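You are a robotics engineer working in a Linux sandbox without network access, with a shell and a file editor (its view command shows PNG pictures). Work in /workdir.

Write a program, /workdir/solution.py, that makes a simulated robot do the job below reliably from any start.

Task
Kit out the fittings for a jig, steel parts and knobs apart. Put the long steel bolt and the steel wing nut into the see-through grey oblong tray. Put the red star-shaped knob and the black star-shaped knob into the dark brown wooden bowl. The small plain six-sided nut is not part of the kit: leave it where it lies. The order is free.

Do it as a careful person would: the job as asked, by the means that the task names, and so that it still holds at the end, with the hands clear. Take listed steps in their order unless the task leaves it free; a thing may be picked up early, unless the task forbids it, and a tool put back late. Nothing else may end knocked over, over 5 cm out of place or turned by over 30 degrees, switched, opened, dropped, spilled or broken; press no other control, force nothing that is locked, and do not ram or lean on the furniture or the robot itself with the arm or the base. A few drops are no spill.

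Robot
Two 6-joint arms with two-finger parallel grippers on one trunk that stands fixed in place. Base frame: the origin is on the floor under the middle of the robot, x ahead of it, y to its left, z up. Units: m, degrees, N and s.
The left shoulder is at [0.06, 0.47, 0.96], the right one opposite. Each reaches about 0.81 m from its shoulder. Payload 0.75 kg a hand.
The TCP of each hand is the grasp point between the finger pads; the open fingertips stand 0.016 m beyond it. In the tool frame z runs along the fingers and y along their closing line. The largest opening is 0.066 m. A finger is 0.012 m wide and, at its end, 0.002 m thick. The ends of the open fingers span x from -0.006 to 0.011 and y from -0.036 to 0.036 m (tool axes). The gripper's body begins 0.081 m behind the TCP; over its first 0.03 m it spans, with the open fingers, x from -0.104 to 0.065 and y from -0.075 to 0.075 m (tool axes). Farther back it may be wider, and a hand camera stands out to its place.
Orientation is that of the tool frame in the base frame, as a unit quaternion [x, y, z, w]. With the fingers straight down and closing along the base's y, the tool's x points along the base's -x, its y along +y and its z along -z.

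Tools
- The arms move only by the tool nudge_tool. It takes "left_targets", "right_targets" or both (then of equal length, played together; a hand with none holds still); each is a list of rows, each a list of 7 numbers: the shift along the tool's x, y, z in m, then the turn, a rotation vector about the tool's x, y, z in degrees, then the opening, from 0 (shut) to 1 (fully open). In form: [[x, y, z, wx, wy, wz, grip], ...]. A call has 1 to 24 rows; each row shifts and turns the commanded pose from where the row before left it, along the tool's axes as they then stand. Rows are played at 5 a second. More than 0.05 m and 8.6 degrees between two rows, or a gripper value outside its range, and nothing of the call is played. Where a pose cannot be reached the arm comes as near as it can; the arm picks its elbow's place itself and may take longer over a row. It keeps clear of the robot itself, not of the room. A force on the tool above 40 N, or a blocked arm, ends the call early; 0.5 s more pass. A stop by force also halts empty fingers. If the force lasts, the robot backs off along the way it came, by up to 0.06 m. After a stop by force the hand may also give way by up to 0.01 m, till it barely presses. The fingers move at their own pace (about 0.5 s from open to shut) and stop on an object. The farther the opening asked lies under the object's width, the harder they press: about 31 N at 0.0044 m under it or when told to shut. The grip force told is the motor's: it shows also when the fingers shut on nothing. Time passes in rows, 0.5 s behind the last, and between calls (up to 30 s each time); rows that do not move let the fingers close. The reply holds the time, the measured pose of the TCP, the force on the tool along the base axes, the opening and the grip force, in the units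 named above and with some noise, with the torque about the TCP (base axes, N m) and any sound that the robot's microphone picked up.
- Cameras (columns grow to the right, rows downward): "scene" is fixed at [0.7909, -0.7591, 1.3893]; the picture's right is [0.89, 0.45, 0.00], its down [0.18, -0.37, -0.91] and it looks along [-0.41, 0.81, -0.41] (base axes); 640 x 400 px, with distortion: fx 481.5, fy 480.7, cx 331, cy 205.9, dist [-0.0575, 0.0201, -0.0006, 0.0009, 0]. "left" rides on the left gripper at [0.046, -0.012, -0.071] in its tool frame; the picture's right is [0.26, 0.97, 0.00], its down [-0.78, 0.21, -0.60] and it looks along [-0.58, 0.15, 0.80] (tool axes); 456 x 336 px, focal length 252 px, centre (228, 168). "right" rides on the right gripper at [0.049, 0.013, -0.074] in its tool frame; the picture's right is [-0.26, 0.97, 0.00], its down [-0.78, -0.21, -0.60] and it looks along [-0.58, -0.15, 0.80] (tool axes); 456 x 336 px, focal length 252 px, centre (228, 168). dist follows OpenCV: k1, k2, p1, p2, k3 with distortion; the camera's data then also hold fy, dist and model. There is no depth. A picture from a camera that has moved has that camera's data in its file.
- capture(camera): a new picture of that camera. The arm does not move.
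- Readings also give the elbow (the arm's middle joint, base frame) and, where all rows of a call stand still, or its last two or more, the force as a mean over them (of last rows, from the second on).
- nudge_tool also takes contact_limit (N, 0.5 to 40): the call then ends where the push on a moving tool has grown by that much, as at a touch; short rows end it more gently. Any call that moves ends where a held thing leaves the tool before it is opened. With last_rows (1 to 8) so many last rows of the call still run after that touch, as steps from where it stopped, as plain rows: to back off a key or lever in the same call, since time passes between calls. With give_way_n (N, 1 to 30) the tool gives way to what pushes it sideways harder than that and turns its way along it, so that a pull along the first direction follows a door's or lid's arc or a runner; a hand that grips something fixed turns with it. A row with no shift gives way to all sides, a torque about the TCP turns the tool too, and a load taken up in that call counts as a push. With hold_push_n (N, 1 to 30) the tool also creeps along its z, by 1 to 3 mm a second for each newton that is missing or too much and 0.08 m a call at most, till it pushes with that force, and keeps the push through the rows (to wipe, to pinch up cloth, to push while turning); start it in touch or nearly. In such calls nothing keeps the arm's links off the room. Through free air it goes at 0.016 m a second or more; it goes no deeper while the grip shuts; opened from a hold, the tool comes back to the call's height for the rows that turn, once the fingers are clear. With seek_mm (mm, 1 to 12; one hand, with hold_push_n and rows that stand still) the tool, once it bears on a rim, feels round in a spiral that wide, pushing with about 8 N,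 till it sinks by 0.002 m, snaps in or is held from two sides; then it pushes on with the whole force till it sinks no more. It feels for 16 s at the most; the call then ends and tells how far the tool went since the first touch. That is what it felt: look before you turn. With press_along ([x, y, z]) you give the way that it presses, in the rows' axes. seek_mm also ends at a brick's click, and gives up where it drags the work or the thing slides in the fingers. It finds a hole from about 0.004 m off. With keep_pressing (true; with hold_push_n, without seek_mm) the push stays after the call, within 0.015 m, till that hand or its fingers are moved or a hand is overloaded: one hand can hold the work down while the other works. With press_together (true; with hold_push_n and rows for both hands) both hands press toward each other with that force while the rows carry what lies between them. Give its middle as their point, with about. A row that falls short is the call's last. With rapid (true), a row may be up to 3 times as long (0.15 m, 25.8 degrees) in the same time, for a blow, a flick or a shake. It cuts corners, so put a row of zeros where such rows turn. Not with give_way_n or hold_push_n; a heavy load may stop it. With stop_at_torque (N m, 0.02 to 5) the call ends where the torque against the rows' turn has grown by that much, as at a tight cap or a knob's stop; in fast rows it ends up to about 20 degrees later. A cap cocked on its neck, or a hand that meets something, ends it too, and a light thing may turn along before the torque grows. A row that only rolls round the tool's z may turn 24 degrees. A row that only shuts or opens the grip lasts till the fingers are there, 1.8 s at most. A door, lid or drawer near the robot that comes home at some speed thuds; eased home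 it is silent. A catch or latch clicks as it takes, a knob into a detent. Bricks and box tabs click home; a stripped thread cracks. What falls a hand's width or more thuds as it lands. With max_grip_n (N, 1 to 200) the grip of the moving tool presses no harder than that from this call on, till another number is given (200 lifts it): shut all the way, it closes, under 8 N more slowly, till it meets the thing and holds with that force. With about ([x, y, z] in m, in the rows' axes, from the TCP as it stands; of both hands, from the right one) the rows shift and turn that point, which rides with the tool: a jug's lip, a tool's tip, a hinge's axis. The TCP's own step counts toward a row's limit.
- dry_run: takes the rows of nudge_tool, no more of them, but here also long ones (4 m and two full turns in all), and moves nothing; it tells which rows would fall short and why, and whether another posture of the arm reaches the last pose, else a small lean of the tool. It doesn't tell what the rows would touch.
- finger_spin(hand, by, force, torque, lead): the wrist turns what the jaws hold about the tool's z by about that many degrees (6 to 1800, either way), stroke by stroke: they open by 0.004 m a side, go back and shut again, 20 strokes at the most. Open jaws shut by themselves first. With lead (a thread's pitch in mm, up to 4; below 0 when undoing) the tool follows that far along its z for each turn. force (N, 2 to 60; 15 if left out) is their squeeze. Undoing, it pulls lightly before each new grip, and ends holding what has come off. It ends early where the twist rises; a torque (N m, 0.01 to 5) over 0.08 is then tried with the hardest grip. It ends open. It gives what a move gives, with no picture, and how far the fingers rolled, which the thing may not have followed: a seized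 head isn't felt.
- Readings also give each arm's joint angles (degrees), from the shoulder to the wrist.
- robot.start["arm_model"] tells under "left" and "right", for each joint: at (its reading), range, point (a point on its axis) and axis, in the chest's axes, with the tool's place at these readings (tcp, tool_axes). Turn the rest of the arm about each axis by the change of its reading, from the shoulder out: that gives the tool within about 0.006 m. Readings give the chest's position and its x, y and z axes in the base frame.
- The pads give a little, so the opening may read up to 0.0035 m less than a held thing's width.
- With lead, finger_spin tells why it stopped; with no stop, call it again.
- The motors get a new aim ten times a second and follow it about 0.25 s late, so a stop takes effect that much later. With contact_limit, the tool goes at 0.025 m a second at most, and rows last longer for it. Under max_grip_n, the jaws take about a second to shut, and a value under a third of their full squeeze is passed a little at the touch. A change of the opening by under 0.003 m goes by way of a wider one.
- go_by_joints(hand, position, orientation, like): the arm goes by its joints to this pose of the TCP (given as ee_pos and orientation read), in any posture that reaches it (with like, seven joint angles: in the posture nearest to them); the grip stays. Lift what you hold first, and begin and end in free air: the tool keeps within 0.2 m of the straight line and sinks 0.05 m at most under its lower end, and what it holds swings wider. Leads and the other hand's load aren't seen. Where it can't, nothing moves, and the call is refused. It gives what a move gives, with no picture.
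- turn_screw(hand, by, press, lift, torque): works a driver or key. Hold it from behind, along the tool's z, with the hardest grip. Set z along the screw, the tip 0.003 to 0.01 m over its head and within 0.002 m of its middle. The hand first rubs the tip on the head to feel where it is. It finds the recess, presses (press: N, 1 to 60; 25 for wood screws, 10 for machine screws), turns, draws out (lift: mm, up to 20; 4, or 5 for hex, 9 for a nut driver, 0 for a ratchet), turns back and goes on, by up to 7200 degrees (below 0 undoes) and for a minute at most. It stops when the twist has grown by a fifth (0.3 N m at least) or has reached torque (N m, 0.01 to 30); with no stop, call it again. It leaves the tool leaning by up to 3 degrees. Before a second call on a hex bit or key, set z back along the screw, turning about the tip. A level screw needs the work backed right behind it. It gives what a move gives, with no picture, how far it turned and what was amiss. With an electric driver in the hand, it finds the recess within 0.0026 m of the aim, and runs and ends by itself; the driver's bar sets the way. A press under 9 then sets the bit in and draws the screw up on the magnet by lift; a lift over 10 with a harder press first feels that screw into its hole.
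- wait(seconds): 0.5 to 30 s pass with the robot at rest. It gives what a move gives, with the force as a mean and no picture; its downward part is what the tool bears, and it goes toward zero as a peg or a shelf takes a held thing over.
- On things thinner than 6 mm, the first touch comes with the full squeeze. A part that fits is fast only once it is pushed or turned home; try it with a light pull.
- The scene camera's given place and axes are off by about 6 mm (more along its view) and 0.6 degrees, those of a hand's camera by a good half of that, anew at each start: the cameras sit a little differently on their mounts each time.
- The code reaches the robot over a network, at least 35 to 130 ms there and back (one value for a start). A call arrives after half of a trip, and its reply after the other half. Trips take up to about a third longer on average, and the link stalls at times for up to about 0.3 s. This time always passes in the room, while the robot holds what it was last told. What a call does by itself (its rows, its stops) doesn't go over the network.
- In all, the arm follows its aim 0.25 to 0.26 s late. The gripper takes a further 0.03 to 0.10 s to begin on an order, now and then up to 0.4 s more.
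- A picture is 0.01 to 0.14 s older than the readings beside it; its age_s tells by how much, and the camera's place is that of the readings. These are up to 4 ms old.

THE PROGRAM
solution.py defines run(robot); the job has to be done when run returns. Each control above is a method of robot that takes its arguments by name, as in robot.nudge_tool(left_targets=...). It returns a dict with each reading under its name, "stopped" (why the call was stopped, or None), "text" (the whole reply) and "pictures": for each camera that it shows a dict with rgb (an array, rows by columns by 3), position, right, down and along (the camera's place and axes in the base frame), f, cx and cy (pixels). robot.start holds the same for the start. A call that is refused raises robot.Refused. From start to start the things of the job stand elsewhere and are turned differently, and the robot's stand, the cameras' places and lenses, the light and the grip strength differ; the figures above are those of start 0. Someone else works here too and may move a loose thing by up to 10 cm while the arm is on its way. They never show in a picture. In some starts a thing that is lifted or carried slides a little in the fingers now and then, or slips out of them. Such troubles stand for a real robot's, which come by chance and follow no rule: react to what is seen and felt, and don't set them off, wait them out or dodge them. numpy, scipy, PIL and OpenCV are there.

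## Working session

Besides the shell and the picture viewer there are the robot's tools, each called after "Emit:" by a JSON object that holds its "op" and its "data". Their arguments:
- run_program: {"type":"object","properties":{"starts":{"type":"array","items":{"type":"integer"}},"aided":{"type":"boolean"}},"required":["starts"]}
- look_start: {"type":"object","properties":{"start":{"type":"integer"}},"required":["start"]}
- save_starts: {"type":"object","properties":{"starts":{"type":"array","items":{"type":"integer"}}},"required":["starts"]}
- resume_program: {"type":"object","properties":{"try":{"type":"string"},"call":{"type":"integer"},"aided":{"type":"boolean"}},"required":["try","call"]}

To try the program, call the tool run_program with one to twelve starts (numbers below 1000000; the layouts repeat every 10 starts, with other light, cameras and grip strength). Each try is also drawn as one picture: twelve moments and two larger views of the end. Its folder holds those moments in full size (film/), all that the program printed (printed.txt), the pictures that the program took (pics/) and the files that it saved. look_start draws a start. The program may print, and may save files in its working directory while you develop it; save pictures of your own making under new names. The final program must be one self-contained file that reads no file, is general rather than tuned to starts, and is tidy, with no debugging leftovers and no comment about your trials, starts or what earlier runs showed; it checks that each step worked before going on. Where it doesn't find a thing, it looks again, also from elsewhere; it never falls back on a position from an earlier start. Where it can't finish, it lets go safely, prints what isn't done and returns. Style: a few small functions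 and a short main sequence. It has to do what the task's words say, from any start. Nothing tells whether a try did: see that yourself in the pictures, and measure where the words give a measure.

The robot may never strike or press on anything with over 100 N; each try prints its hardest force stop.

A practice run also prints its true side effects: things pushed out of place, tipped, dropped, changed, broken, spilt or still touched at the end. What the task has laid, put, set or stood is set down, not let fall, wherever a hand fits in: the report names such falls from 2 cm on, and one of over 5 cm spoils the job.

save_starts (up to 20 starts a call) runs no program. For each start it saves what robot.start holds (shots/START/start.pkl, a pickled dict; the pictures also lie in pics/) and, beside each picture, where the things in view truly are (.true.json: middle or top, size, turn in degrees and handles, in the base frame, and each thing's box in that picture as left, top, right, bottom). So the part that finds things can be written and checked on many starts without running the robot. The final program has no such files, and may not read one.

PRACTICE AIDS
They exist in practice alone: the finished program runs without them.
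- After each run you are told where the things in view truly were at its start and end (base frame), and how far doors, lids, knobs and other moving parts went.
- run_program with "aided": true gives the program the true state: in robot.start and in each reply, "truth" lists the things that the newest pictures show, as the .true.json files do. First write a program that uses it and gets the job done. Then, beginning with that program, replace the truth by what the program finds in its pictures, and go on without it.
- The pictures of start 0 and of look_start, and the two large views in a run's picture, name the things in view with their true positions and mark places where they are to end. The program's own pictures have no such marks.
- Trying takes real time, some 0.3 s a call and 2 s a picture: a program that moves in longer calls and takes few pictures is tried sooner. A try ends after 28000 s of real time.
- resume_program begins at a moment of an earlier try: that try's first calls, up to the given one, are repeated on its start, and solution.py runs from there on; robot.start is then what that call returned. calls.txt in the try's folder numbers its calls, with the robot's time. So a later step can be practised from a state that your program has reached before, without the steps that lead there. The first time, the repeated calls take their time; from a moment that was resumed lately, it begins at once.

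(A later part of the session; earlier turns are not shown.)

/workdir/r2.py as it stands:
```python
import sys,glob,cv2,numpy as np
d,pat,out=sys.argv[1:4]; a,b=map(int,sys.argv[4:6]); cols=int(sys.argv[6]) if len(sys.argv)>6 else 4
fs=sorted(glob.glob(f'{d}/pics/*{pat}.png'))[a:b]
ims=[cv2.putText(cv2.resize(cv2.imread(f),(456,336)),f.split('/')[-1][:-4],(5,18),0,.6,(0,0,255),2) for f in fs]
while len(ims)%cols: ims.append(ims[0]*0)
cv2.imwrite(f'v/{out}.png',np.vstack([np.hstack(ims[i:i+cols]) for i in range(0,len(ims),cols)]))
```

Emit:
{"op": "run_program", "data": {"starts": [21,22,23,24]}}

```text
start 21: the program ran to its end; ended at 305 s after 177 calls; force stops 0; side effects: star knob was let fall 2 cm into its place; picture: runs/007_start21/film.png
truly, at the start (base frame, m): bolt middle [0.56, -0.307, 0.939], turned 88.0 degrees; clear parts tray middle [0.456, -0.003, 0.947], turned -98.0 degrees; wing nut middle [0.61, -0.059, 0.94], turned 32.0 degrees; star knob middle [0.462, 0.32, 0.95], turned -86.0 degrees; turned walnut bowl middle [0.448, 0.198, 0.957], turned -85.0 degrees; star knob middle [0.633, 0.319, 0.95], turned 127.0 degrees; end chest top drawer middle [0.514, -0.48, 0.785], slid to 0.0 (shut 0.0, open 0.42)
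truly, at the end (base frame, m): bolt middle [0.423, -0.003, 0.942], turned 66.0 degrees; clear parts tray middle [0.456, -0.002, 0.947], turned -98.0 degrees; star knob middle [0.457, 0.186, 0.956], turned -92.0 degrees; turned walnut bowl middle [0.448, 0.198, 0.957], turned -85.0 degrees; star knob middle [0.436, 0.222, 0.964], turned 146.0 degrees
truly, parts that move: end chest top drawer slides from 0 (shut) to 420 (open) mm: 0 at the start, 0 to 0 on the way, 0 at the end
0.  0. ] 0.91/0.7
[147 254s]  grasp black knob cost 0.1 tilt 16 heading -15 yaw 0 open 0.066
[149 260s]    go left err [-3.1  3.9 10.4] turn 0.6 D 0.590 F [-27.0, 6.7, -11.5] open 0.0656 
[150 261s]    go left err [0.6 0.5 0.1] turn 0.5 D 0.590 F [6.8, -1.4, 7.8] open 0.0656 
[151 262s]    go left err [ 0.4 -0.6 -5. ] turn 0.8 D 0.590 F [-29.2, 7.8, -12.7] open 0.0656 
[152 262s]   follow black knob [0. 0. 0. 0.] 0.83/1.0
[153 265s]    go left err [-1.5  0.3  5.8] turn 0.4 D 0.581 F [16.5, -3.9, 6.4] open 0.0656 
[154 266s]    go left err [ 2.1 -1.2 -2.4] turn 0.3 D 0.581 F [-28.9, 6.9, -9.4] open 0.0656 
[155 266s]   follow black knob [0.6 0.  0.  0. ] 0.82/1.0
[156 269s]    go left err [ 0.6 -0.2 -4.7] turn 0.1 D 0.579 F [7.2, -1.9, 7.3] open 0.0656 
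[157 269s]   follow black knob [-0.6  1.1  0.   0. ] 0.83/1.0
[158 272s]    go left err [-0.2 -1.   0.2] turn 0.1 D 0.577 F [6.1, -2.7, 7.2] open 0.0656 
[159 272s]   follow black knob [ 0.6 -1.1  0.   0. ] 0.82/1.0
[160 276s]  gripped black knob 0.0064 32.7 at [2.3 0.1 8.4]
[160 276s]  release cost 27.1 tilt 52 load [0.433 0.214 0.98 ] bottom 0.027
[161 279s]    go left err [ 4.7 -1.4  3. ] turn 0.3 D 0.591 F [-3.4, 0.3, -10.4] open 0.0065 
[162 282s]    go left err [-1.9  0.7  6.2] turn 1.3 D 0.365 F [13.8, -4.4, 4.2] open 0.0065 
[163 284s]    go left err [ 2.6 -1.3 -5.7] turn 0.3 D 0.357 F [2.1, -0.8, 5.4] open 0.0065 
[164 284s]   follow bowl [-0.9 -2.7  0.   0. ] 0.73/1.0
[165 285s]    go left err [-0.3  0.5 -0.2] turn 0.5 D 0.337 F [1.9, -0.2, 5.9] open 0.0065 
[166 286s]    go left err [ 2.1  0.1 -0.5] turn 0.6 D 0.331 F [3.0, 0.7, 5.0] open 0.0065 
[168 290s]    go left err [-0.9 -2.2  3.2] turn 0.7 D 0.357 F [-1.2, -2.0, -8.8] open 0.0246 
[170 294s]    go left err [ 1.2  0.2 -7.3] turn 1.1 D 0.565 F [-17.1, 12.9, -14.1] open 0.066 
[171 295s]    go left err [-0.3 -0.3  2.8] turn 0.5 D 0.565 F [-8.0, 6.1, -6.0] open 0.066 
[172 295s]  confirm black knob 0 [ 12.   1. -40.] 0.80/1.0
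[172 295s]   follow bowl [0.5 2.3 0.  0. ] 0.86/1.0
[173 300s]    go right err [ 4.1 -6.4 12.5] turn 1.9 D 0.485 F [9.9, 7.8, 9.0] open 0.0654 
[174 301s]    go right err [ 5.   2.7 -4.3] turn 0.5 D 0.485 F [0.5, -0.1, 5.3] open 0.0654 
[175 302s]    go right err [ 1.3  0.5 -2.1] turn 0.4 D 0.485 F [7.3, 4.3, 3.7] open 0.0654 
[176 304s]    go left err [ 1.4 -0.5  6. ] turn 1.0 D 0.487 F [11.5, -6.1, 9.4] open 0.066 
[177 305s]    go left err [-0.1 -0.7  0.3] turn 0.4 D 0.487 F [10.6, -8.2, 11.7] open 0.066 
Not done: []

start 22: the program ran to its end; ended at 206 s after 122 calls; force stops 1, the hardest at 40 N; side effects: none; picture: runs/007_start22/film.png
truly, at the start (base frame, m): bolt middle [0.69, -0.302, 0.939], turned -125.0 degrees; clear parts tray middle [0.507, -0.135, 0.947], turned 134.0 degrees; wing nut middle [0.762, -0.178, 0.94], turned 154.0 degrees; star knob middle [0.557, 0.244, 0.95], turned -26.0 degrees; turned walnut bowl middle [0.695, 0.103, 0.957], turned -14.0 degrees; star knob middle [0.792, 0.255, 0.95], turned 40.0 degrees
truly, at the end (base frame, m): bolt middle [0.49, -0.171, 0.942], turned -146.0 degrees; clear parts tray middle [0.506, -0.138, 0.947], turned 134.0 degrees; wing nut middle [0.538, -0.127, 0.943], turned -147.0 degrees; star knob middle [0.708, 0.103, 0.956], turned 17.0 degrees; turned walnut bowl middle [0.695, 0.103, 0.957], turned -14.0 degrees; star knob middle [0.792, 0.255, 0.95], turned 40.0 degrees
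truly, parts that move: end chest top drawer slides from 0 (shut) to 420 (open) mm: 0 at the start, 0 to 0 on the way, 0 at the end
] turn 0.2 D 0.576 F [3.9, -1.8, 6.6] open 0.0661 
[97 164s]   follow red knob [-2.3  0.6  0.   0. ] 0.85/1.0
[98 166s]    go left err [-0.   0.1  3.8] turn 0.5 D 0.569 F [21.4, -9.9, 4.3] open 0.0661 
[99 166s]   follow red knob [-0.6  0.   0.   0. ] 0.84/1.0
[100 170s]    go left err [ 0.4 -0.4 -0.8] turn 0.3 D 0.566 F [3.3, -2.3, 5.4] open 0.0661 
[101 170s]   follow red knob [ 1.1 -1.2  0.   0. ] 0.83/1.0
[102 173s]  gripped red knob 0.0066 29.5 at [ 2.  -0.2  7.5]
[102 173s]  release cost 26.0 tilt 48 load [0.68  0.102 0.975] bottom 0.022
[103 176s]    go left err [ 3.2 -1.5  5.1] turn 1.0 D 0.591 F [13.6, -6.8, 1.0] open 0.0066 
[104 178s]    go left err [-7.8  5.3 30.5] turn 2.6 D 0.591 F [0.1, 0.4, 4.2] open 0.0066 
[105 180s]    go left err [-1.1 -1.2 -1.5] turn 0.4 D 0.591 F [-3.6, 3.4, 2.7] open 0.0066 
[106 180s]    go left err [-0.8 -2.7  1.7] turn 0.5 D 0.591 F [-2.8, 1.0, 4.1] open 0.0066 
[107 180s]   follow bowl [ 0.  -2.7  0.   0. ] 0.90/1.0
[108 182s]    go left err [ 0.8  0.8 -8.9] turn 1.3 D 0.589 F [-11.9, 6.3, -0.5] open 0.0066 
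[109 184s]    go left err [ 0.9  0.9 -4.8] turn 0.4 D 0.589 F [17.8, -10.3, 0.1] open 0.0066 
[110 185s]    go left err [1.6 1.9 3.8] turn 0.6 D 0.589 F [-9.3, 6.8, 1.3] open 0.0066 
[111 186s]    go left err [ 1.5  0.1 -0.6] turn 0.2 D 0.589 F [-19.0, 12.3, -3.0] open 0.0066 
[113 190s]    go left err [-0.9 -3.  -7.6] turn 1.1 D 0.591 F [3.4, -2.3, -6.5] open 0.0246 
[114 191s]    go left err [-0.5 -1.3 -0.3] turn 0.4 D 0.591 F [29.3, -19.1, 7.4] open 0.0246 
[116 194s]    go left err [1.5 2.2 4.1] turn 0.8 D 0.566 F [21.6, -11.7, 4.1] open 0.0654 
[117 194s]    go left err [-0.9 -0.  -4.6] turn 0.8 D 0.566 F [-11.8, 7.7, -3.8] open 0.0654 
[118 194s]  confirm red knob 0 [ 28. -10. -34.] 0.95/1.0
[118 194s]   follow bowl [-1.4  3.2  0.   0. ] 0.89/1.0
black knob: neither hand can get at it
black knob: neither hand can get at it
black knob: neither hand can get at it
black knob: neither hand can get at it
black knob: neither hand can get at it
black knob: neither hand can get at it
black knob: neither hand can get at it
[119 201s]    go right err [-7.6  1.6  5.9] turn 0.6 D 0.485 F [10.1, 9.0, 9.8] open 0.0658 
[120 202s]    go right err [ 1.8  0.6 -5.1] turn 0.3 D 0.485 F [0.3, 1.9, 8.5] open 0.0658 
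[121 205s]    go left err [ 3.5 -4.   9.4] turn 3.7 D 0.492 F [10.7, -8.4, 7.9] open 0.0654 
[122 206s]    go left err [ 0.4  1.5 -0.6] turn 0.5 D 0.492 F [10.4, -4.7, 9.3] open 0.0654 
Not done: ['black knob']

start 23: the program ran to its end; ended at 302 s after 189 calls; force stops 1, the hardest at 40 N; side effects: none; picture: runs/007_start23/film.png
truly, at the start (base frame, m): bolt middle [0.528, -0.238, 0.939], turned -156.0 degrees; clear parts tray middle [0.556, -0.057, 0.947], turned 89.0 degrees; wing nut middle [0.62, -0.184, 0.94], turned 125.0 degrees; star knob middle [0.518, 0.282, 0.95], turned 180.0 degrees; turned walnut bowl middle [0.509, 0.131, 0.957], turned 159.0 degrees; star knob middle [0.683, 0.197, 0.95], turned 94.0 degrees
truly, at the end (base frame, m): bolt middle [0.519, -0.06, 0.941], turned -143.0 degrees; clear parts tray middle [0.549, -0.054, 0.947], turned 90.0 degrees; wing nut middle [0.593, -0.043, 0.943], turned -166.0 degrees; star knob middle [0.519, 0.131, 0.956], turned -151.0 degrees; turned walnut bowl middle [0.509, 0.131, 0.957], turned 159.0 degrees; star knob middle [0.485, 0.135, 0.963], turned 100.0 degrees
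 254s]  grasp black knob cost 1.5 tilt 40 heading -24 yaw 0 open 0.066
[161 259s]    go left err [-1.7  3.1 11.6] turn 1.3 D 0.547 F [9.5, -5.4, 5.4] open 0.0661 
[162 260s]    go left err [-0.6  0.7  8.6] turn 0.8 D 0.547 F [-21.9, 10.7, -9.3] open 0.0661 
[163 261s]    go left err [-0.2 -0.9  0.4] turn 0.4 D 0.547 F [-2.8, 1.1, 3.3] open 0.0661 
[164 261s]   follow black knob [-1.1  1.1  0.   0. ] 0.84/1.0
[165 265s]    go left err [ 0.8 -0.8  0.7] turn 0.2 D 0.561 F [-24.2, 10.4, -3.9] open 0.0661 
[166 265s]   follow black knob [0. 0. 0. 0.] 0.83/1.0
[167 267s]    go left err [-0.7  0.  -0.4] turn 0.2 D 0.570 F [-25.8, 10.8, -3.3] open 0.0661 
[168 267s]   follow black knob [-0.6 -0.6  0.   0. ] 0.79/1.0
[169 270s]    go left err [ 0.8 -0.3  0.1] turn 0.3 D 0.575 F [-24.8, 10.3, -3.6] open 0.0661 
[170 270s]   follow black knob [ 0.  -0.6  0.   0. ] 0.74/1.0
[171 272s]  gripped black knob 0.0065 32.8 at [ 3.6 -0.5  7.7]
[171 272s]  release cost 23.9 tilt 12 load [0.485 0.137 0.975] bottom 0.024
[172 275s]    go left err [ 3.2 -1.3 -6.2] turn 0.5 D 0.592 F [-1.2, 0.5, -9.7] open 0.0065 
[173 278s]    go left err [-0.8 -1.1 -4.6] turn 1.2 D 0.591 F [1.2, 0.4, -7.0] open 0.0065 
[174 279s]    go left err [-3.   1.  18.6] turn 1.8 D 0.584 F [26.2, -23.5, 13.0] open 0.0065 
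[175 280s]    go left err [-0.6  0.1  4.3] turn 0.8 D 0.584 F [4.3, -4.1, 8.9] open 0.0065 
[176 280s]   follow bowl [ 0.  -3.6  0.   0. ] 0.75/1.0
[177 282s]    go left err [ 0.5  0.3 -5.3] turn 0.6 D 0.567 F [24.0, -21.3, 5.9] open 0.0065 
[178 283s]    go left err [ 0.3 -0.2  1.8] turn 0.6 D 0.567 F [23.9, -21.0, 6.9] open 0.0065 
[179 284s]    go left err [0.1 0.8 2.8] turn 0.3 D 0.562 F [20.0, -17.5, 6.8] open 0.0065 
[181 288s]    go left err [-1.6  0.5  1.9] turn 0.6 D 0.584 F [-23.5, 19.1, -13.5] open 0.0243 
[183 292s]    go left err [ 1.1 -1.5 -3.6] turn 0.6 D 0.581 F [-1.5, -0.1, -10.9] open 0.0662 
[184 293s]    go left err [2.1 1.7 0.5] turn 0.6 D 0.581 F [24.7, -18.8, 16.3] open 0.0662 
[185 293s]  confirm black knob 0 [ -1.  -5. -37.] 0.73/1.0
[185 293s]   follow bowl [-0.5  3.6  0.   0. ] 0.84/1.0
[186 297s]    go right err [ 2.7 -1.9  2.4] turn 1.5 D 0.487 F [11.9, 9.8, 9.2] open 0.0659 
[187 298s]    go right err [ 1.8 -0.1 -0.1] turn 0.2 D 0.487 F [13.8, 7.6, 11.7] open 0.0659 
[188 301s]    go left err [1.5 3.1 4.1] turn 1.3 D 0.488 F [11.4, -9.7, 9.0] open 0.0662 
[189 302s]    go left err [ 1.6  0.4 -2.1] turn 0.6 D 0.488 F [2.2, 0.5, 5.3] open 0.0662 
Not done: []

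start 24: the program ran to its end; ended at 242 s after 141 calls; force stops 0; side effects: none; picture: runs/007_start24/film.png
truly, at the start (base frame, m): bolt middle [0.411, -0.401, 0.939], turned -48.0 degrees; clear parts tray middle [0.453, -0.252, 0.947], turned -153.0 degrees; wing nut middle [0.612, -0.248, 0.94], turned 146.0 degrees; star knob middle [0.369, 0.185, 0.95], turned -131.0 degrees; turned walnut bowl middle [0.406, -0.033, 0.957], turned -17.0 degrees; star knob middle [0.504, 0.178, 0.95], turned 10.0 degrees; spare bar lamp middle [0.528, 0.667, 0.941], turned -172.0 degrees; nut middle [0.607, -0.1, 0.934], turned 180.0 degrees
truly, at the end (base frame, m): bolt middle [0.479, -0.297, 0.942], turned 22.0 degrees; clear parts tray middle [0.451, -0.253, 0.947], turned -153.0 degrees; wing nut middle [0.462, -0.247, 0.943], turned -149.0 degrees; star knob middle [0.413, -0.046, 0.956], turned -113.0 degrees; turned walnut bowl middle [0.406, -0.033, 0.957], turned -17.0 degrees; star knob middle [0.401, -0.008, 0.964], turned 9.0 degrees; nut middle [0.607, -0.1, 0.934], turned 180.0 degrees
truly, parts that move: end chest top drawer slides from 0 (shut) to 420 (open) mm: 0 at the start, 0 to 0 on the way, 0 at the end
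111 192s]  grasp black knob cost 0.0 tilt 10 heading -34 yaw 0 open 0.066
[113 198s]    go left err [4.5 1.2 3.7] turn 1.3 D 0.566 F [23.1, -15.7, 8.7] open 0.0662 
[114 199s]    go left err [-4.3  3.3 16.7] turn 1.4 D 0.566 F [22.5, -13.8, 9.2] open 0.0662 
[115 200s]    go left err [-4.1  0.1 10.9] turn 0.9 D 0.566 F [-20.6, 13.4, -11.3] open 0.0662 
[116 201s]    go left err [-1.  -0.7  4.2] turn 0.6 D 0.566 F [-6.8, 3.5, -0.6] open 0.0662 
[117 201s]   follow black knob [-0.6  0.   0.   0. ] 0.83/1.0
[118 204s]    go left err [ 2.2 -1.2 -0.4] turn 0.4 D 0.550 F [1.5, -1.5, 5.8] open 0.0662 
[119 204s]   follow black knob [0.  0.6 0.  0. ] 0.84/1.0
[120 207s]    go left err [-0.2 -0.1 -0.8] turn 0.4 D 0.543 F [4.5, -4.8, 6.3] open 0.0662 
[121 207s]   follow black knob [ 0.  -0.6  0.   0. ] 0.84/1.0
[122 210s]    go left err [1.2 0.1 0.4] turn 0.2 D 0.540 F [4.4, -3.5, 7.0] open 0.0662 
[123 210s]   follow black knob [0. 0. 0. 0.] 0.86/1.0
[124 213s]  gripped black knob 0.0064 33.1 at [ 3.9 -0.8  8.3]
[124 213s]  release cost 26.6 tilt 52 load [ 0.39  -0.015  0.977] bottom 0.024
[125 216s]    go left err [-1.9 -0.7 18.6] turn 1.9 D 0.583 F [-25.0, 16.4, -15.0] open 0.0064 
[126 217s]    go left err [ 2.9 -1.6 -0. ] turn 0.4 D 0.583 F [3.3, -3.2, 8.2] open 0.0064 
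[127 220s]    go left err [-2.3 -0.1 -5.7] turn 1.1 D 0.471 F [12.8, -16.6, 2.9] open 0.0064 
[128 221s]    go left err [-0.8 -0.2 -1.9] turn 0.3 D 0.465 F [-0.9, -1.1, 5.7] open 0.0064 
[129 221s]   follow bowl [ 0.9 -3.6  0.   0. ] 0.78/1.0
[130 223s]    go left err [ 0.9 -0.  -0.3] turn 0.3 D 0.449 F [1.8, -2.5, 6.9] open 0.0064 
[131 224s]    go left err [-0.4  0.1  0.8] turn 0.4 D 0.445 F [1.8, -2.4, 6.5] open 0.0064 
[133 228s]    go left err [ 0.2 -1.  -1.8] turn 0.3 D 0.465 F [-0.8, -0.1, -9.9] open 0.0246 
[135 232s]    go left err [ 0.3 -0.8 -3.3] turn 1.0 D 0.591 F [-15.3, 24.3, -16.1] open 0.0658 
[136 233s]    go left err [ 0.5  0.4 -0.5] turn 0.3 D 0.591 F [-15.9, 25.7, -16.5] open 0.0658 
[137 233s]  confirm black knob 0 [ 11. -10. -38.] 0.81/1.0
[137 233s]   follow bowl [-0.5  2.7  0.   0. ] 0.85/1.0
[138 237s]    go right err [-6.1  2.2  0.9] turn 2.0 D 0.489 F [-11.1, -7.8, -14.0] open 0.0657 
[139 238s]    go right err [0.8 0.7 0.3] turn 0.5 D 0.489 F [-9.9, -5.7, -8.0] open 0.0657 
[140 241s]    go left err [9.5 0.1 4.7] turn 1.4 D 0.488 F [10.9, -9.2, 7.6] open 0.0658 
[141 242s]    go left err [-0.4  1.   0.2] turn 0.3 D 0.488 F [12.7, -7.2, 8.2] open 0.0658 
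Not done: []
```

```bash
cd /workdir; for s in 21 22 23 24; do echo == $s; grep -v ' go ' runs/007_start$s/printed.txt | grep -v 'follow.*knob' | cut -c1-150; grep ' go ' runs/007_start$s/printed.txt | grep -v 'open [0-9.]* $' | cut -c1-330; done
```

```text
== 21
[30 45s] extent 0.338 -0.495 0.543
[30 45s]   cand tray 0 [ 0.457 -0.006 -0.144  0.   ] 0.95/1.9
[30 45s]   cand tray 0 [3.940e-01 3.000e-03 3.056e+00 0.000e+00] 0.40/1.8
[30 45s]   cand tray 0 [ 0.394  0.    -0.076  0.   ] 0.39/1.8
[30 45s]   cand bowl 0 [0.448 0.197 0.    0.   ] 0.88/2.8
[30 45s]   cand bowl 0 [ 0.515 -0.545  0.     0.   ] 0.50/0.5
[30 45s]   cand bowl 0 [ 0.509 -0.547  0.     0.   ] 0.46/0.5
[30 45s]   cand bowl 0 [ 0.435 -0.544  0.     0.   ] 0.43/0.4
[30 45s]   cand bowl 0 [ 0.807 -0.534  0.     0.   ] 0.38/0.4
[30 45s]   cand bowl 0 [ 0.837 -0.536  0.     0.   ] 0.36/0.4
[30 45s]   cand red knob 1 [0.454 0.31  3.541 0.   ] 0.39/2.0
[30 45s]   cand black knob 0 [0.637 0.314 0.    0.   ] 0.75/3.0
[30 45s]   cand nut 0 [0.742 0.065 0.    0.   ] 0.80/3.0
[30 45s]   cand wing nut 0 [ 0.611 -0.062  0.574  0.   ] 0.75/3.0
[30 45s]   cand nut 0 [ 0.562 -0.332  0.     0.   ] 0.68/1.0
[30 45s]   cand bolt 0 [ 0.562 -0.317  1.62   0.   ] 0.67/0.9
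[30 45s]   cand nut 0 [0.326 0.098 0.    0.   ] 0.44/2.0
[30 45s]   cand wing nut 1 [0.329 0.094 5.189 0.   ] 0.38/1.0
[30 45s]  grasp bolt cost 1.5 tilt 10 heading 87 yaw 93 open 0.066
[36 76s]   follow bolt [-0.9 -3.5 -2.9  0. ] 0.66/1.0
[38 80s]   follow bolt [-0.4 -1.3  0.7  0. ] 0.64/1.0
[40 83s]   follow bolt [0.4 0.  0.  0. ] 0.62/1.0
[42 85s]   follow bolt [-0.4 -0.4  0.7  0. ] 0.57/1.0
[43 88s]  gripped bolt 0.0084 33.3 at [ 4.8  0.6 11. ]
[43 88s]  release cost 5.5 tilt 12 load [ 0.419 -0.013  0.941] bottom 0.002
[49 99s]   follow tray [2.6 0.  0.4 0. ] 0.94/1.0
[58 111s]  confirm bolt 0 [  2.   0. -10.] 0.48/1.0
[58 111s]   follow tray [-0.6  1.3  0.   0. ] 0.98/0.9
[58 111s]  grasp wing nut cost 3.3 tilt 38 heading 32 yaw 33 open 0.038
[62 118s]   follow wing nut [-0.5  0.   0.   0. ] 0.83/1.0
[64 122s]   follow wing nut [-0.5  0.  -1.4  0. ] 0.80/1.0
[66 125s]   follow wing nut [-0.5  0.   0.   0. ] 0.73/1.0
[68 127s]   follow wing nut [0. 0. 0. 0.] 0.49/1.0
[69 129s]  gripped wing nut 0.0117 33.0 at [ 5.9 -0.4 12.8]
[69 129s]  release cost 5.6 tilt 32 load [0.478 0.005 0.941] bottom 0.002
[73 136s]   follow tray [ 0.  -0.6 -0.4  0. ] 0.90/1.0
[84 151s]  confirm wing nut 0 [  2.   0. -12.] 0.53/1.0
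[84 151s]   follow tray [0.  0.  0.7 0. ] 0.98/0.6
[110 196s]   cand red knob 0 [0.464 0.321 0.    0.   ] 0.93/0.2
[110 196s]   inside red knob 0 [0.457 0.316 0.    0.01 ] 0.94/0.2
[115 204s]   cand red knob 0 [0.464 0.321 0.    0.   ] 0.93/0.2
[115 204s]   inside red knob 0 [0.458 0.316 0.    0.01 ] 0.92/0.2
[120 212s]   cand red knob 0 [0.463 0.321 0.    0.   ] 0.80/1.0
[120 212s]  grasp red knob cost 0.1 tilt 14 heading -40 yaw 0 open 0.066
[135 235s]  gripped red knob 0.0064 33.1 at [ 2.9 -1.1  8.5]
[135 235s]  release cost 15.5 tilt 24 load [0.467 0.182 0.96 ] bottom 0.014
[139 242s]   follow bowl [ 0.  -3.2  0.   0. ] 0.79/1.0
[147 254s]  confirm red knob 0 [-13.   9. -21.] 0.87/1.0
[147 254s]   follow bowl [0.5 2.7 0.  0. ] 0.91/0.7
[147 254s]  grasp black knob cost 0.1 tilt 16 heading -15 yaw 0 open 0.066
[160 276s]  gripped black knob 0.0064 32.7 at [2.3 0.1 8.4]
[160 276s]  release cost 27.1 tilt 52 load [0.433 0.214 0.98 ] bottom 0.027
[164 284s]   follow bowl [-0.9 -2.7  0.   0. ] 0.73/1.0
[172 295s]  confirm black knob 0 [ 12.   1. -40.] 0.80/1.0
[172 295s]   follow bowl [0.5 2.3 0.  0. ] 0.86/1.0
Not done: []
== 22
[30 44s] extent 0.340 -0.558 0.529
[30 44s]   cand tray 0 [ 0.511 -0.146  0.762  0.   ] 0.97/1.8
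[30 44s]   cand tray 0 [ 0.511 -0.146  0.749  0.   ] 0.96/2.7
[30 44s]   cand bowl 0 [0.701 0.09  0.    0.   ] 0.98/2.3
[30 44s]   cand bowl 0 [0.702 0.09  0.    0.   ] 0.91/2.3
[30 44s]   cand bowl 0 [0.701 0.09  0.    0.   ] 0.90/2.0
[30 44s]   cand red knob 0 [0.566 0.235 0.    0.   ] 0.85/1.0
[30 44s]   cand black knob 0 [0.805 0.239 0.    0.   ] 0.67/3.0
[30 44s]   cand wing nut 0 [ 0.766 -0.194  2.668  0.   ] 0.77/3.0
[30 44s]   cand bolt 0 [ 0.693 -0.312  4.064  0.   ] 0.76/3.0
[30 44s]   cand nut 0 [ 0.331 -0.01   0.     0.   ] 0.42/2.9
[30 44s]   cand nut 0 [ 0.331 -0.01   0.     0.   ] 0.42/2.9
[30 44s]  grasp bolt cost 1.5 tilt 36 heading 49 yaw 233 open 0.066
[37 81s]   follow bolt [-0.  -3.1  2.9  0. ] 0.81/1.0
[39 84s]   follow bolt [0.  0.9 0.  0. ] 0.75/1.0
[41 87s]   follow bolt [-2.7 -0.9 -1.4  0. ] 0.70/1.0
[43 89s]   follow bolt [ 0.4  0.  -2.9  0. ] 0.70/1.0
[44 91s]  gripped bolt 0.0084 29.0 at [ 5.9  0.3 11.2]
[44 91s]  release cost 5.1 tilt 36 load [ 0.493 -0.179  0.94 ] bottom 0.002
[49 99s]   follow tray [ 0.   0.  -1.8  0. ] 0.94/1.0
[58 112s]  confirm bolt 0 [ 4.  1. -9.] 0.56/1.0
[58 112s]   follow tray [-1.3 -2.6  1.4  0. ] 0.97/0.9
[58 112s]  grasp wing nut cost 12.1 tilt 58 heading 6 yaw 153 open 0.066
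[62 118s]   follow wing nut [-2.4 -1.4  2.9  0. ] 0.80/1.0
[64 121s]   follow wing nut [0. 0. 0. 0.] 0.75/1.0
[66 122s]   follow wing nut [0. 0. 0. 0.] 0.71/0.8
[69 125s]   follow wing nut [ 6.2 -0.5 -2.9  0. ] 0.66/0.6
[70 127s]  gripped wing nut 0.0118 29.1 at [ 5.  -0.4 15.7]
[70 127s]  release cost 6.7 tilt 44 load [ 0.544 -0.132  0.943] bottom 0.003
[77 137s]   follow tray [ 1.3 -0.  -0.7  0. ] 0.93/1.0
[87 149s]  confirm wing nut 0 [ -5.  -6. -12.] 0.57/1.0
[87 149s]   follow tray [0.  2.6 0.4 0. ] 0.95/0.4
[87 149s]  grasp red knob cost 0.0 tilt 10 heading -25 yaw 0 open 0.066
[102 173s]  gripped red knob 0.0066 29.5 at [ 2.  -0.2  7.5]
[102 173s]  release cost 26.0 tilt 48 load [0.68  0.102 0.975] bottom 0.022
[107 180s]   follow bowl [ 0.  -2.7  0.   0. ] 0.90/1.0
[118 194s]  confirm red knob 0 [ 28. -10. -34.] 0.95/1.0
[118 194s]   follow bowl [-1.4  3.2  0.   0. ] 0.89/1.0
black knob: neither hand can get at it
black knob: neither hand can get at it
black knob: neither hand can get at it
black knob: neither hand can get at it
black knob: neither hand can get at it
black knob: neither hand can get at it
black knob: neither hand can get at it
Not done: ['black knob']
[72 130s]    go right err [0.5 0.6 2.5] turn 0.1 D 0.590 F [-30.3, -17.3, -6.0] open 0.0116 stopped in row 2 (right hand): the force on the tool passed its limit at 40 N (the readings are from after the stop); the commanded pose is now the measured one
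== 23
[30 44s] extent 0.338 -0.542 0.544
[30 44s]   cand tray 0 [ 0.558 -0.056 -0.012  0.   ] 0.96/1.1
[30 44s]   cand tray 0 [ 0.559 -0.057 -0.001  0.   ] 0.96/2.8
[30 44s]   cand bowl 0 [0.51  0.133 0.    0.   ] 0.98/1.7
[30 44s]   cand bowl 0 [0.51  0.133 0.    0.   ] 0.97/2.6
[30 44s]   cand bowl 0 [0.51  0.132 0.    0.   ] 0.90/2.5
[30 44s]   cand red knob 1 [0.52  0.292 5.934 0.   ] 0.34/1.6
[30 44s]   cand black knob 0 [0.688 0.195 0.    0.   ] 0.78/3.0
[30 44s]   cand nut 0 [0.743 0.053 0.    0.   ] 0.79/3.0
[30 44s]   cand bolt 0 [ 0.538 -0.238  3.603  0.   ] 0.73/3.0
[30 44s]   cand wing nut 0 [ 0.623 -0.184  2.195  0.   ] 0.64/3.0
[30 44s]   cand nut 0 [ 0.327 -0.104  0.     0.   ] 0.37/2.0
[30 44s]   cand nut 0 [0.519 0.271 0.    0.   ] 0.55/0.5
[30 44s]   cand nut 0 [0.519 0.298 0.    0.   ] 0.58/0.4
[30 44s]   cand wing nut 0 [0.531 0.29  2.043 0.   ] 0.35/0.4
[30 44s]  grasp bolt cost 0.0 tilt 10 heading 26 yaw 206 open 0.066
[36 74s]   follow bolt [-2.2  0.   0.   0. ] 0.74/1.0
[39 78s]   follow bolt [0. 0. 0. 0.] 0.70/1.0
[41 81s]   follow bolt [-0.4  0.   0.   0. ] 0.68/1.0
[43 83s]   follow bolt [-0.4  0.   0.   0. ] 0.67/1.0
[44 86s]  gripped bolt 0.0088 32.5 at [ 3.8 -0.  11.2]
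[44 86s]  release cost 7.9 tilt 20 load [ 0.522 -0.055  0.944] bottom 0.002
[48 92s]   follow tray [ 1.9 -1.3  0.   0. ] 0.94/1.0
[58 105s]  confirm bolt 0 [ 10.  -2. -14.] 0.50/1.0
[58 105s]   follow tray [0. 0. 0. 0.] 0.98/0.9
[58 105s]  grasp wing nut cost 7.4 tilt 34 heading -18 yaw 126 open 0.066
[62 112s]   follow wing nut [0.  0.  1.4 0. ] 0.79/1.0
[64 115s]   follow wing nut [-1.   0.5  0.   0. ] 0.76/1.0
[66 118s]   follow wing nut [-1.   0.   4.3  0. ] 0.71/1.0
[69 122s]   follow wing nut [-1.9  0.   5.7  0. ] 0.70/1.0
[70 124s]  gripped wing nut 0.0131 33.0 at [ 7.4  0.8 11.7]
[70 124s]  release cost 7.8 tilt 36 load [ 0.596 -0.046  0.943] bottom 0.005
[77 134s]   follow tray [0.  1.3 0.  0. ] 0.92/1.0
[87 146s]  confirm wing nut 0 [ -1.   4. -10.] 0.55/1.0
[87 146s]   follow tray [53.4  2.6  1.4  0. ] 0.77/0.8
wing nut: it is not seen in the tray
[94 155s]   cand tray 0 [ 0.577 -0.054  0.019  0.   ] 0.90/0.7
[102 166s]   cand wing nut 0 [ 0.465 -0.096  1.945  0.   ] 0.49/1.0
[102 166s]   inside wing nut 0 [ 0.466 -0.098  1.995  0.002] 0.48/1.0
[102 166s]   inside wing nut 0 [ 0.651 -0.08   1.398  0.002] 0.46/1.9
[102 166s]   inside wing nut 1 [6.540e-01 2.800e-02 4.539e+00 2.000e-03] 0.44/1.0
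[102 166s]   inside wing nut 1 [ 0.597 -0.03   1.021  0.002] 0.37/0.9
[102 166s]   inside wing nut 0 [ 0.549 -0.099  0.873  0.002] 0.23/1.3
[129 210s]   cand red knob 0 [0.522 0.284 0.    0.   ] 0.80/1.0
[129 210s]  grasp red knob cost 0.0 tilt 10 heading -22 yaw 0 open 0.066
[142 230s]  gripped red knob 0.0066 33.0 at [2.  0.5 7.7]
[143 230s]  release cost 15.2 tilt 32 load [0.534 0.133 0.958] bottom 0.008
[148 238s]   follow bowl [ 0.  -3.6  0.   0. ] 0.85/1.0
[159 254s]  confirm red knob 0 [-18.   1. -16.] 0.88/1.0
[159 254s]   follow bowl [-1.4  3.2  0.   0. ] 0.90/0.7
[159 254s]  grasp black knob cost 1.5 tilt 40 heading -24 yaw 0 open 0.066
[171 272s]  gripped black knob 0.0065 32.8 at [ 3.6 -0.5  7.7]
[171 272s]  release cost 23.9 tilt 12 load [0.485 0.137 0.975] bottom 0.024
[176 280s]   follow bowl [ 0.  -3.6  0.   0. ] 0.75/1.0
[185 293s]  confirm black knob 0 [ -1.  -5. -37.] 0.73/1.0
[185 293s]   follow bowl [-0.5  3.6  0.   0. ] 0.84/1.0
Not done: []
[72 128s]    go right err [0.5 0.2 0.3] turn 0.1 D 0.592 F [-19.9, -14.8, -9.9] open 0.0131 stopped in row 2 (right hand): the force on the tool passed its limit at 40 N (the readings are from after the stop); the commanded pose is now the measured one
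== 24
[30 44s] extent 0.331 -0.582 0.545
[30 44s]   cand tray 0 [ 0.446 -0.259  2.027  0.   ] 0.97/1.9
[30 44s]   cand tray 0 [ 0.446 -0.259  2.018  0.   ] 0.97/2.0
[30 44s]   cand bowl 0 [ 0.402 -0.041  0.     0.   ] 0.73/2.2
[30 44s]   cand bowl 0 [ 0.403 -0.04   0.     0.   ] 0.67/2.4
[30 44s]   cand red knob 0 [0.369 0.182 0.    0.   ] 0.81/2.8
[30 44s]   cand black knob 0 [0.503 0.171 0.    0.   ] 0.62/2.9
[30 44s]   cand nut 0 [ 0.602 -0.109  0.     0.   ] 0.83/2.8
[30 44s]   cand wing nut 0 [ 0.604 -0.258  2.518  0.   ] 0.77/2.8
[30 44s]   cand bolt 0 [ 0.399 -0.402  5.435  0.   ] 0.60/2.6
[30 44s]   cand bolt 0 [ 0.399 -0.402  5.435  0.   ] 0.60/2.6
[30 44s]   cand nut 0 [ 0.319 -0.109  0.     0.   ] 0.51/1.1
[30 44s]  grasp bolt cost 0.9 tilt 10 heading -44 yaw 311 open 0.066
[36 76s]   follow bolt [-0.   0.  -0.7  0. ] 0.70/1.0
[38 79s]   follow bolt [-0.4  0.4  0.   0. ] 0.66/1.0
[40 81s]   follow bolt [ 0.  -0.4 -0.7  0. ] 0.62/1.0
[42 84s]   follow bolt [ 0.4 -0.4  0.   0. ] 0.60/1.0
[43 87s]  gripped bolt 0.0083 33.2 at [ 3.5 -1.1 10.8]
[43 87s]  release cost 4.9 tilt 8 load [ 0.47  -0.308  0.94 ] bottom 0.002
[47 94s]   follow tray [-0.6 -1.3 -0.7  0. ] 0.94/1.0
[55 105s]  confirm bolt 0 [-4.  1. -8.] 0.52/1.0
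[55 105s]   follow tray [ 0.6  1.9 -0.7  0. ] 0.98/0.7
[55 105s]  grasp wing nut cost 1.0 tilt 18 heading -29 yaw 144 open 0.066
[59 111s]   follow wing nut [2.4 0.  0.  0. ] 0.86/1.0
[64 119s]   follow wing nut [-1.9  0.   0.   0. ] 0.82/1.0
[66 123s]   follow wing nut [-1.   0.5  0.   0. ] 0.77/1.0
[72 129s]   follow wing nut [0. 0. 0. 0.] 0.75/1.0
[73 132s]  gripped wing nut 0.0115 33.4 at [ 4.8  0.3 11.7]
[73 132s]  release cost 5.8 tilt 12 load [ 0.457 -0.254  0.941] bottom 0.002
[77 140s]   follow tray [ 0.  -1.3  1.4  0. ] 0.92/1.0
[85 150s]  confirm wing nut 0 [ -4.  -0. -10.] 0.47/1.0
[85 150s]   follow tray [-2.6  0.   0.   0. ] 0.97/0.8
[85 150s]  grasp red knob cost 0.0 tilt 10 heading -43 yaw 0 open 0.066
[98 172s]  gripped red knob 0.0063 32.8 at [ 2.7 -0.   7.8]
[98 172s]  release cost 15.7 tilt 36 load [ 0.425 -0.048  0.959] bottom 0.008
[102 179s]   follow bowl [0.  1.4 0.  0. ] 0.84/1.0
[111 192s]  confirm red knob 0 [-20.   9. -18.] 0.90/1.0
[111 192s]   follow bowl [-2.7  2.3  0.   0. ] 0.89/0.7
[111 192s]  grasp black knob cost 0.0 tilt 10 heading -34 yaw 0 open 0.066
[124 213s]  gripped black knob 0.0064 33.1 at [ 3.9 -0.8  8.3]
[124 213s]  release cost 26.6 tilt 52 load [ 0.39  -0.015  0.977] bottom 0.024
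[129 221s]   follow bowl [ 0.9 -3.6  0.   0. ] 0.78/1.0
[137 233s]  confirm black knob 0 [ 11. -10. -38.] 0.81/1.0
[137 233s]   follow bowl [-0.5  2.7  0.   0. ] 0.85/1.0
Not done: []
```

```bash
cd /workdir; sed -n '/grasp bolt/,/grasp red/p' runs/007_start23/printed.txt | cut -c1-130
```

```text
[30 44s]  grasp bolt cost 0.0 tilt 10 heading 26 yaw 206 open 0.066
[31 68s]    go left err [1.4 0.1 1. ] turn 1.4 D 0.557 F [-11.5, 15.5, -15.4] open 0.066 
[32 69s]    go left err [-0.3 -0.4  2.3] turn 0.4 D 0.557 F [13.2, -17.1, 17.5] open 0.066 
[34 73s]    go right err [ 6.9  1.6 -1.9] turn 1.3 D 0.555 F [-22.8, -10.9, -10.9] open 0.0659 
[35 74s]    go right err [ 1.7  0.6 -2. ] turn 0.1 D 0.555 F [24.7, 13.5, 6.6] open 0.0659 
[36 74s]   follow bolt [-2.2  0.   0.   0. ] 0.74/1.0
[37 77s]    go right err [-1.1 -1.   8.9] turn 0.9 D 0.539 F [9.3, 4.5, 7.5] open 0.0659 
[38 78s]    go right err [ 1.9 -0.8  3.8] turn 0.7 D 0.539 F [-21.2, -11.9, -6.6] open 0.0659 
[39 78s]   follow bolt [0. 0. 0. 0.] 0.70/1.0
[40 81s]    go right err [0.4 0.2 1.2] turn 0.1 D 0.533 F [-2.0, -2.0, 3.4] open 0.0659 
[41 81s]   follow bolt [-0.4  0.   0.   0. ] 0.68/1.0
[42 83s]    go right err [-0.2  0.2  0.7] turn 0.2 D 0.530 F [4.6, 1.9, 6.7] open 0.0659 
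[43 83s]   follow bolt [-0.4  0.   0.   0. ] 0.67/1.0
[44 86s]  gripped bolt 0.0088 32.5 at [ 3.8 -0.  11.2]
[44 86s]  release cost 7.9 tilt 20 load [ 0.522 -0.055  0.944] bottom 0.002
[45 89s]    go right err [2.8 0.8 5.4] turn 0.6 D 0.558 F [-9.5, -5.2, -10.0] open 0.0088 
[46 91s]    go right err [1.6 1.7 6.7] turn 1.3 D 0.591 F [-24.0, -22.9, -12.6] open 0.0088 
[47 92s]    go right err [0.8 1.2 1.3] turn 0.8 D 0.592 F [4.3, 4.0, 7.8] open 0.0088 
[48 92s]   follow tray [ 1.9 -1.3  0.   0. ] 0.94/1.0
[49 94s]    go right err [ 0.2 -0.6 -8.5] turn 0.9 D 0.587 F [-22.8, -20.6, -6.7] open 0.0088 
[50 96s]    go right err [ 2.2  0.1 -2.8] turn 0.2 D 0.587 F [27.5, 24.9, 4.7] open 0.0088 
[51 97s]    go right err [1.  0.2 3.4] turn 0.2 D 0.585 F [-17.8, -15.2, -3.3] open 0.0088 
[52 98s]    go right err [2.2 0.8 1.9] turn 0.6 D 0.585 F [20.9, 17.7, 4.3] open 0.0087 
[54 102s]    go right err [-1.7  1.  -2.8] turn 0.6 D 0.592 F [1.3, 1.5, -7.6] open 0.0263 
[56 104s]    go right err [1.2 2.  1. ] turn 0.9 D 0.577 F [23.6, 20.8, 10.7] open 0.0662 
[57 105s]    go right err [-1.7  1.5 -0.7] turn 0.2 D 0.577 F [22.6, 22.1, 9.4] open 0.0662 
[58 105s]  confirm bolt 0 [ 10.  -2. -14.] 0.50/1.0
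[58 105s]   follow tray [0. 0. 0. 0.] 0.98/0.9
[58 105s]  grasp wing nut cost 7.4 tilt 34 heading -18 yaw 126 open 0.066
[60 111s]    go right err [-3.1 -3.3 15. ] turn 2.2 D 0.577 F [-19.0, -15.4, -7.8] open 0.0662 
[61 112s]    go right err [ 1.6  0.  -0.2] turn 0.3 D 0.577 F [-1.2, -1.8, 3.6] open 0.0662 
[62 112s]   follow wing nut [0.  0.  1.4 0. ] 0.79/1.0
[63 115s]    go right err [-0.4 -0.1  0.6] turn 0.4 D 0.576 F [-0.1, 1.2, 5.3] open 0.0662 
[64 115s]   follow wing nut [-1.   0.5  0.   0. ] 0.76/1.0
[65 118s]    go right err [ 1.1 -0.1 -0.1] turn 0.2 D 0.578 F [-22.3, -15.3, -3.9] open 0.0662 
[66 118s]   follow wing nut [-1.   0.   4.3  0. ] 0.71/1.0
[67 121s]    go right err [0.8 0.5 2.8] turn 0.7 D 0.578 F [4.7, 5.9, 6.6] open 0.0662 
[68 122s]    go right err [-0.6 -1.2 -0.4] turn 0.4 D 0.578 F [-23.6, -18.5, -3.4] open 0.0662 
[69 122s]   follow wing nut [-1.9  0.   5.7  0. ] 0.70/1.0
[70 124s]  gripped wing nut 0.0131 33.0 at [ 7.4  0.8 11.7]
[70 124s]  release cost 7.8 tilt 36 load [ 0.596 -0.046  0.943] bottom 0.005
[71 127s]    go right err [ 3.  -1.2 -8.7] turn 1.5 D 0.592 F [-1.9, -2.4, -10.9] open 0.0131 
[72 128s]    go right err [0.5 0.2 0.3] turn 0.1 D 0.592 F [-19.9, -14.8, -9.9] open 0.0131 stopped in row 2 (right hand): the for
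[73 129s]    go right err [0.4 0.1 0.2] turn 0.1 D 0.592 F [15.8, 12.2, 7.4] open 0.0131 
[74 132s]    go right err [-0.2 -3.5  9.5] turn 2.7 D 0.590 F [-24.9, -21.8, -10.1] open 0.0131 
[75 133s]    go right err [-0.5  1.2  0.8] turn 0.3 D 0.590 F [-27.7, -21.9, -11.0] open 0.0131 
[76 134s]    go right err [ 0.4  0.5 -1.3] turn 0.4 D 0.590 F [-3.0, -2.3, 3.9] open 0.0131 
[77 134s]   follow tray [0.  1.3 0.  0. ] 0.92/1.0
[78 136s]    go right err [ 0.8  0.6 -0.8] turn 0.3 D 0.588 F [-3.9, -2.1, 4.0] open 0.0131 
[79 137s]    go right err [ 2.1 -0.   3. ] turn 0.7 D 0.588 F [5.5, 3.9, 5.7] open 0.0131 
[80 138s]    go right err [ 0.8 -0.7 -1.6] turn 0.1 D 0.588 F [18.7, 14.6, 6.3] open 0.0131 
[82 142s]    go right err [ -2.2   0.2 -13.9] turn 2.0 D 0.590 F [-1.3, -2.2, -10.1] open 0.0312 
[83 143s]    go right err [-0.5  1.1  1.9] turn 0.7 D 0.590 F [26.3, 22.2, 6.0] open 0.0312 
[85 145s]    go right err [-3.1 -0.9 -5.2] turn 1.1 D 0.569 F [22.7, 18.6, 6.0] open 0.0659 
[86 146s]    go right err [0.7 1.4 4.1] turn 0.7 D 0.569 F [-9.0, -7.5, -8.9] open 0.0659 
[87 146s]  confirm wing nut 0 [ -1.   4. -10.] 0.55/1.0
[87 146s]   follow tray [53.4  2.6  1.4  0. ] 0.77/0.8
[89 150s]    go right err [0.1 0.1 0.4] turn 0.2 D 0.570 F [-3.4, -3.9, -5.3] open 0.0659 
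wing nut: it is not seen in the tray
[91 153s]    go left err [ 0.9 -2.8 -5. ] turn 0.7 D 0.582 F [-17.1, 17.5, -20.6] open 0.066 
[92 154s]    go left err [ 2.3 -0.1 -1.4] turn 0.5 D 0.582 F [-2.7, 2.3, -12.6] open 0.066 
[93 155s]    go right err [ 0.   1.8 -1.4] turn 0.5 D 0.585 F [-2.9, -1.7, -10.9] open 0.0659 
[94 155s]   cand tray 0 [ 0.577 -0.054  0.019  0.   ] 0.90/0.7
[95 158s]    go left err [0.3 1.8 2.8] turn 0.9 D 0.554 F [15.1, -18.5, 12.2] open 0.066 
[96 159s]    go left err [-2.1  0.6  3.6] turn 0.5 D 0.554 F [-13.0, 16.1, -13.0] open 0.066 
[97 161s]    go right err [ 1.3 -0.7 -0.2] turn 0.5 D 0.568 F [24.0, 14.2, 13.7] open 0.0659 
[98 162s]    go right err [ 1.  -0.3  0.1] turn 0.1 D 0.568 F [23.8, 11.8, 12.3] open 0.0659 
[100 165s]    go right err [-4.5 -2.9 19.4] turn 3.7 D 0.568 F [-24.6, -5.3, -12.6] open 0.0659 
[101 166s]    go right err [ 0.5 -1.1 -0.3] turn 0.2 D 0.568 F [-24.9, -6.9, -14.3] open 0.0659 
[102 166s]   cand wing nut 0 [ 0.465 -0.096  1.945  0.   ] 0.49/1.0
[102 166s]   inside wing nut 0 [ 0.466 -0.098  1.995  0.002] 0.48/1.0
[102 166s]   inside wing nut 0 [ 0.651 -0.08   1.398  0.002] 0.46/1.9
[102 166s]   inside wing nut 1 [6.540e-01 2.800e-02 4.539e+00 2.000e-03] 0.44/1.0
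[102 166s]   inside wing nut 1 [ 0.597 -0.03   1.021  0.002] 0.37/0.9
[102 166s]   inside wing nut 0 [ 0.549 -0.099  0.873  0.002] 0.23/1.3
[103 170s]    go left err [-2.1  2.9  3.2] turn 0.8 D 0.556 F [-2.1, 8.0, -9.2] open 0.066 
[104 172s]    go left err [-3.   3.1 11.1] turn 0.8 D 0.556 F [-7.4, 18.7, -15.2] open 0.066 
[105 172s]    go left err [-0.4  1.   4.6] turn 0.4 D 0.556 F [-1.7, 4.2, 0.2] open 0.066 
[106 175s]    go right err [-1.4  2.4 -1.9] turn 2.5 D 0.558 F [3.4, 0.6, -6.7] open 0.0659 
[107 176s]    go right err [0.9 0.7 0.7] turn 0.3 D 0.558 F [21.0, 9.9, 16.8] open 0.0659 
[109 179s]    go left err [ 0.8  0.9 -6.4] turn 1.2 D 0.576 F [-17.2, 22.6, -10.0] open 0.066 
[110 180s]    go left err [ 2.5  0.3 -4.8] turn 0.4 D 0.576 F [20.1, -25.6, 10.3] open 0.066 
[111 182s]    go right err [1.8 1.5 1.6] turn 1.2 D 0.557 F [-21.1, -6.6, -12.4] open 0.0659 
[112 183s]    go right err [ 2.8 -0.6  5.1] turn 1.2 D 0.557 F [25.8, 8.0, 13.7] open 0.0659 
[114 188s]    go left err [-4.8  2.7  2.7] turn 1.2 D 0.536 F [7.3, -11.5, 6.8] open 0.066 
[115 189s]    go left err [-1.1 -1.8 -6.3] turn 1.2 D 0.536 F [-8.7, 13.7, -16.4] open 0.066 
[116 191s]    go right err [-11.1  -2.6   8.6] turn 1.8 D 0.574 F [-14.8, -16.5, -18.2] open 0.0659 
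[117 192s]    go right err [-0.4 -0.1  0.4] turn 0.1 D 0.574 F [-14.6, -13.5, -12.5] open 0.0659 
[119 196s]    go left err [ 0.1  0.9 -7.5] turn 1.4 D 0.551 F [-14.6, 14.0, -10.9] open 0.066 
[120 197s]    go left err [3.3 0.9 1.6] turn 0.6 D 0.551 F [7.6, -6.6, 0.8] open 0.066 
[121 200s]    go right err [ 2.2 -1.2 -5.5] turn 1.1 D 0.581 F [-12.5, -7.6, -4.9] open 0.0659 
[122 201s]    go right err [ 1.5 -0.3 -5.7] turn 0.7 D 0.581 F [8.8, 4.9, -2.2] open 0.0659 
[124 205s]    go right err [-12.7   3.5  -2.6] turn 1.6 D 0.536 F [1.1, -0.3, -9.4] open 0.0659 
[125 206s]    go right err [ 0.2  1.2 -0.8] turn 0.5 D 0.536 F [-8.7, -13.9, -17.0] open 0.0659 
[126 208s]    go left err [-4.5  3.3 14.8] turn 2.4 D 0.573 F [-11.5, 12.7, -15.7] open 0.066 
[127 209s]    go left err [-1.6  1.6  5.7] turn 1.0 D 0.573 F [-4.5, 4.2, -1.4] open 0.066 
[128 210s]    go left err [ 0.6 -0.3 -2.3] turn 0.5 D 0.573 F [-15.4, 16.6, -18.1] open 0.066 
[129 210s]   cand red knob 0 [0.522 0.284 0.    0.   ] 0.80/1.0
[129 210s]  grasp red knob cost 0.0 tilt 10 heading -22 yaw 0 open 0.066
```

```bash
cd /workdir; python3 r2.py runs/007_start22 right a 13 18 5;  python3 r2.py runs/007_start23 right b 13 23 5; python3 -c "
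import cv2,numpy as np
cv2.imwrite('v/a.png',cv2.resize(np.vstack([cv2.imread('v/a.png'),cv2.imread('v/b.png')]),None,fx=.85,fy=.85))"
```

```text
(no output)
```

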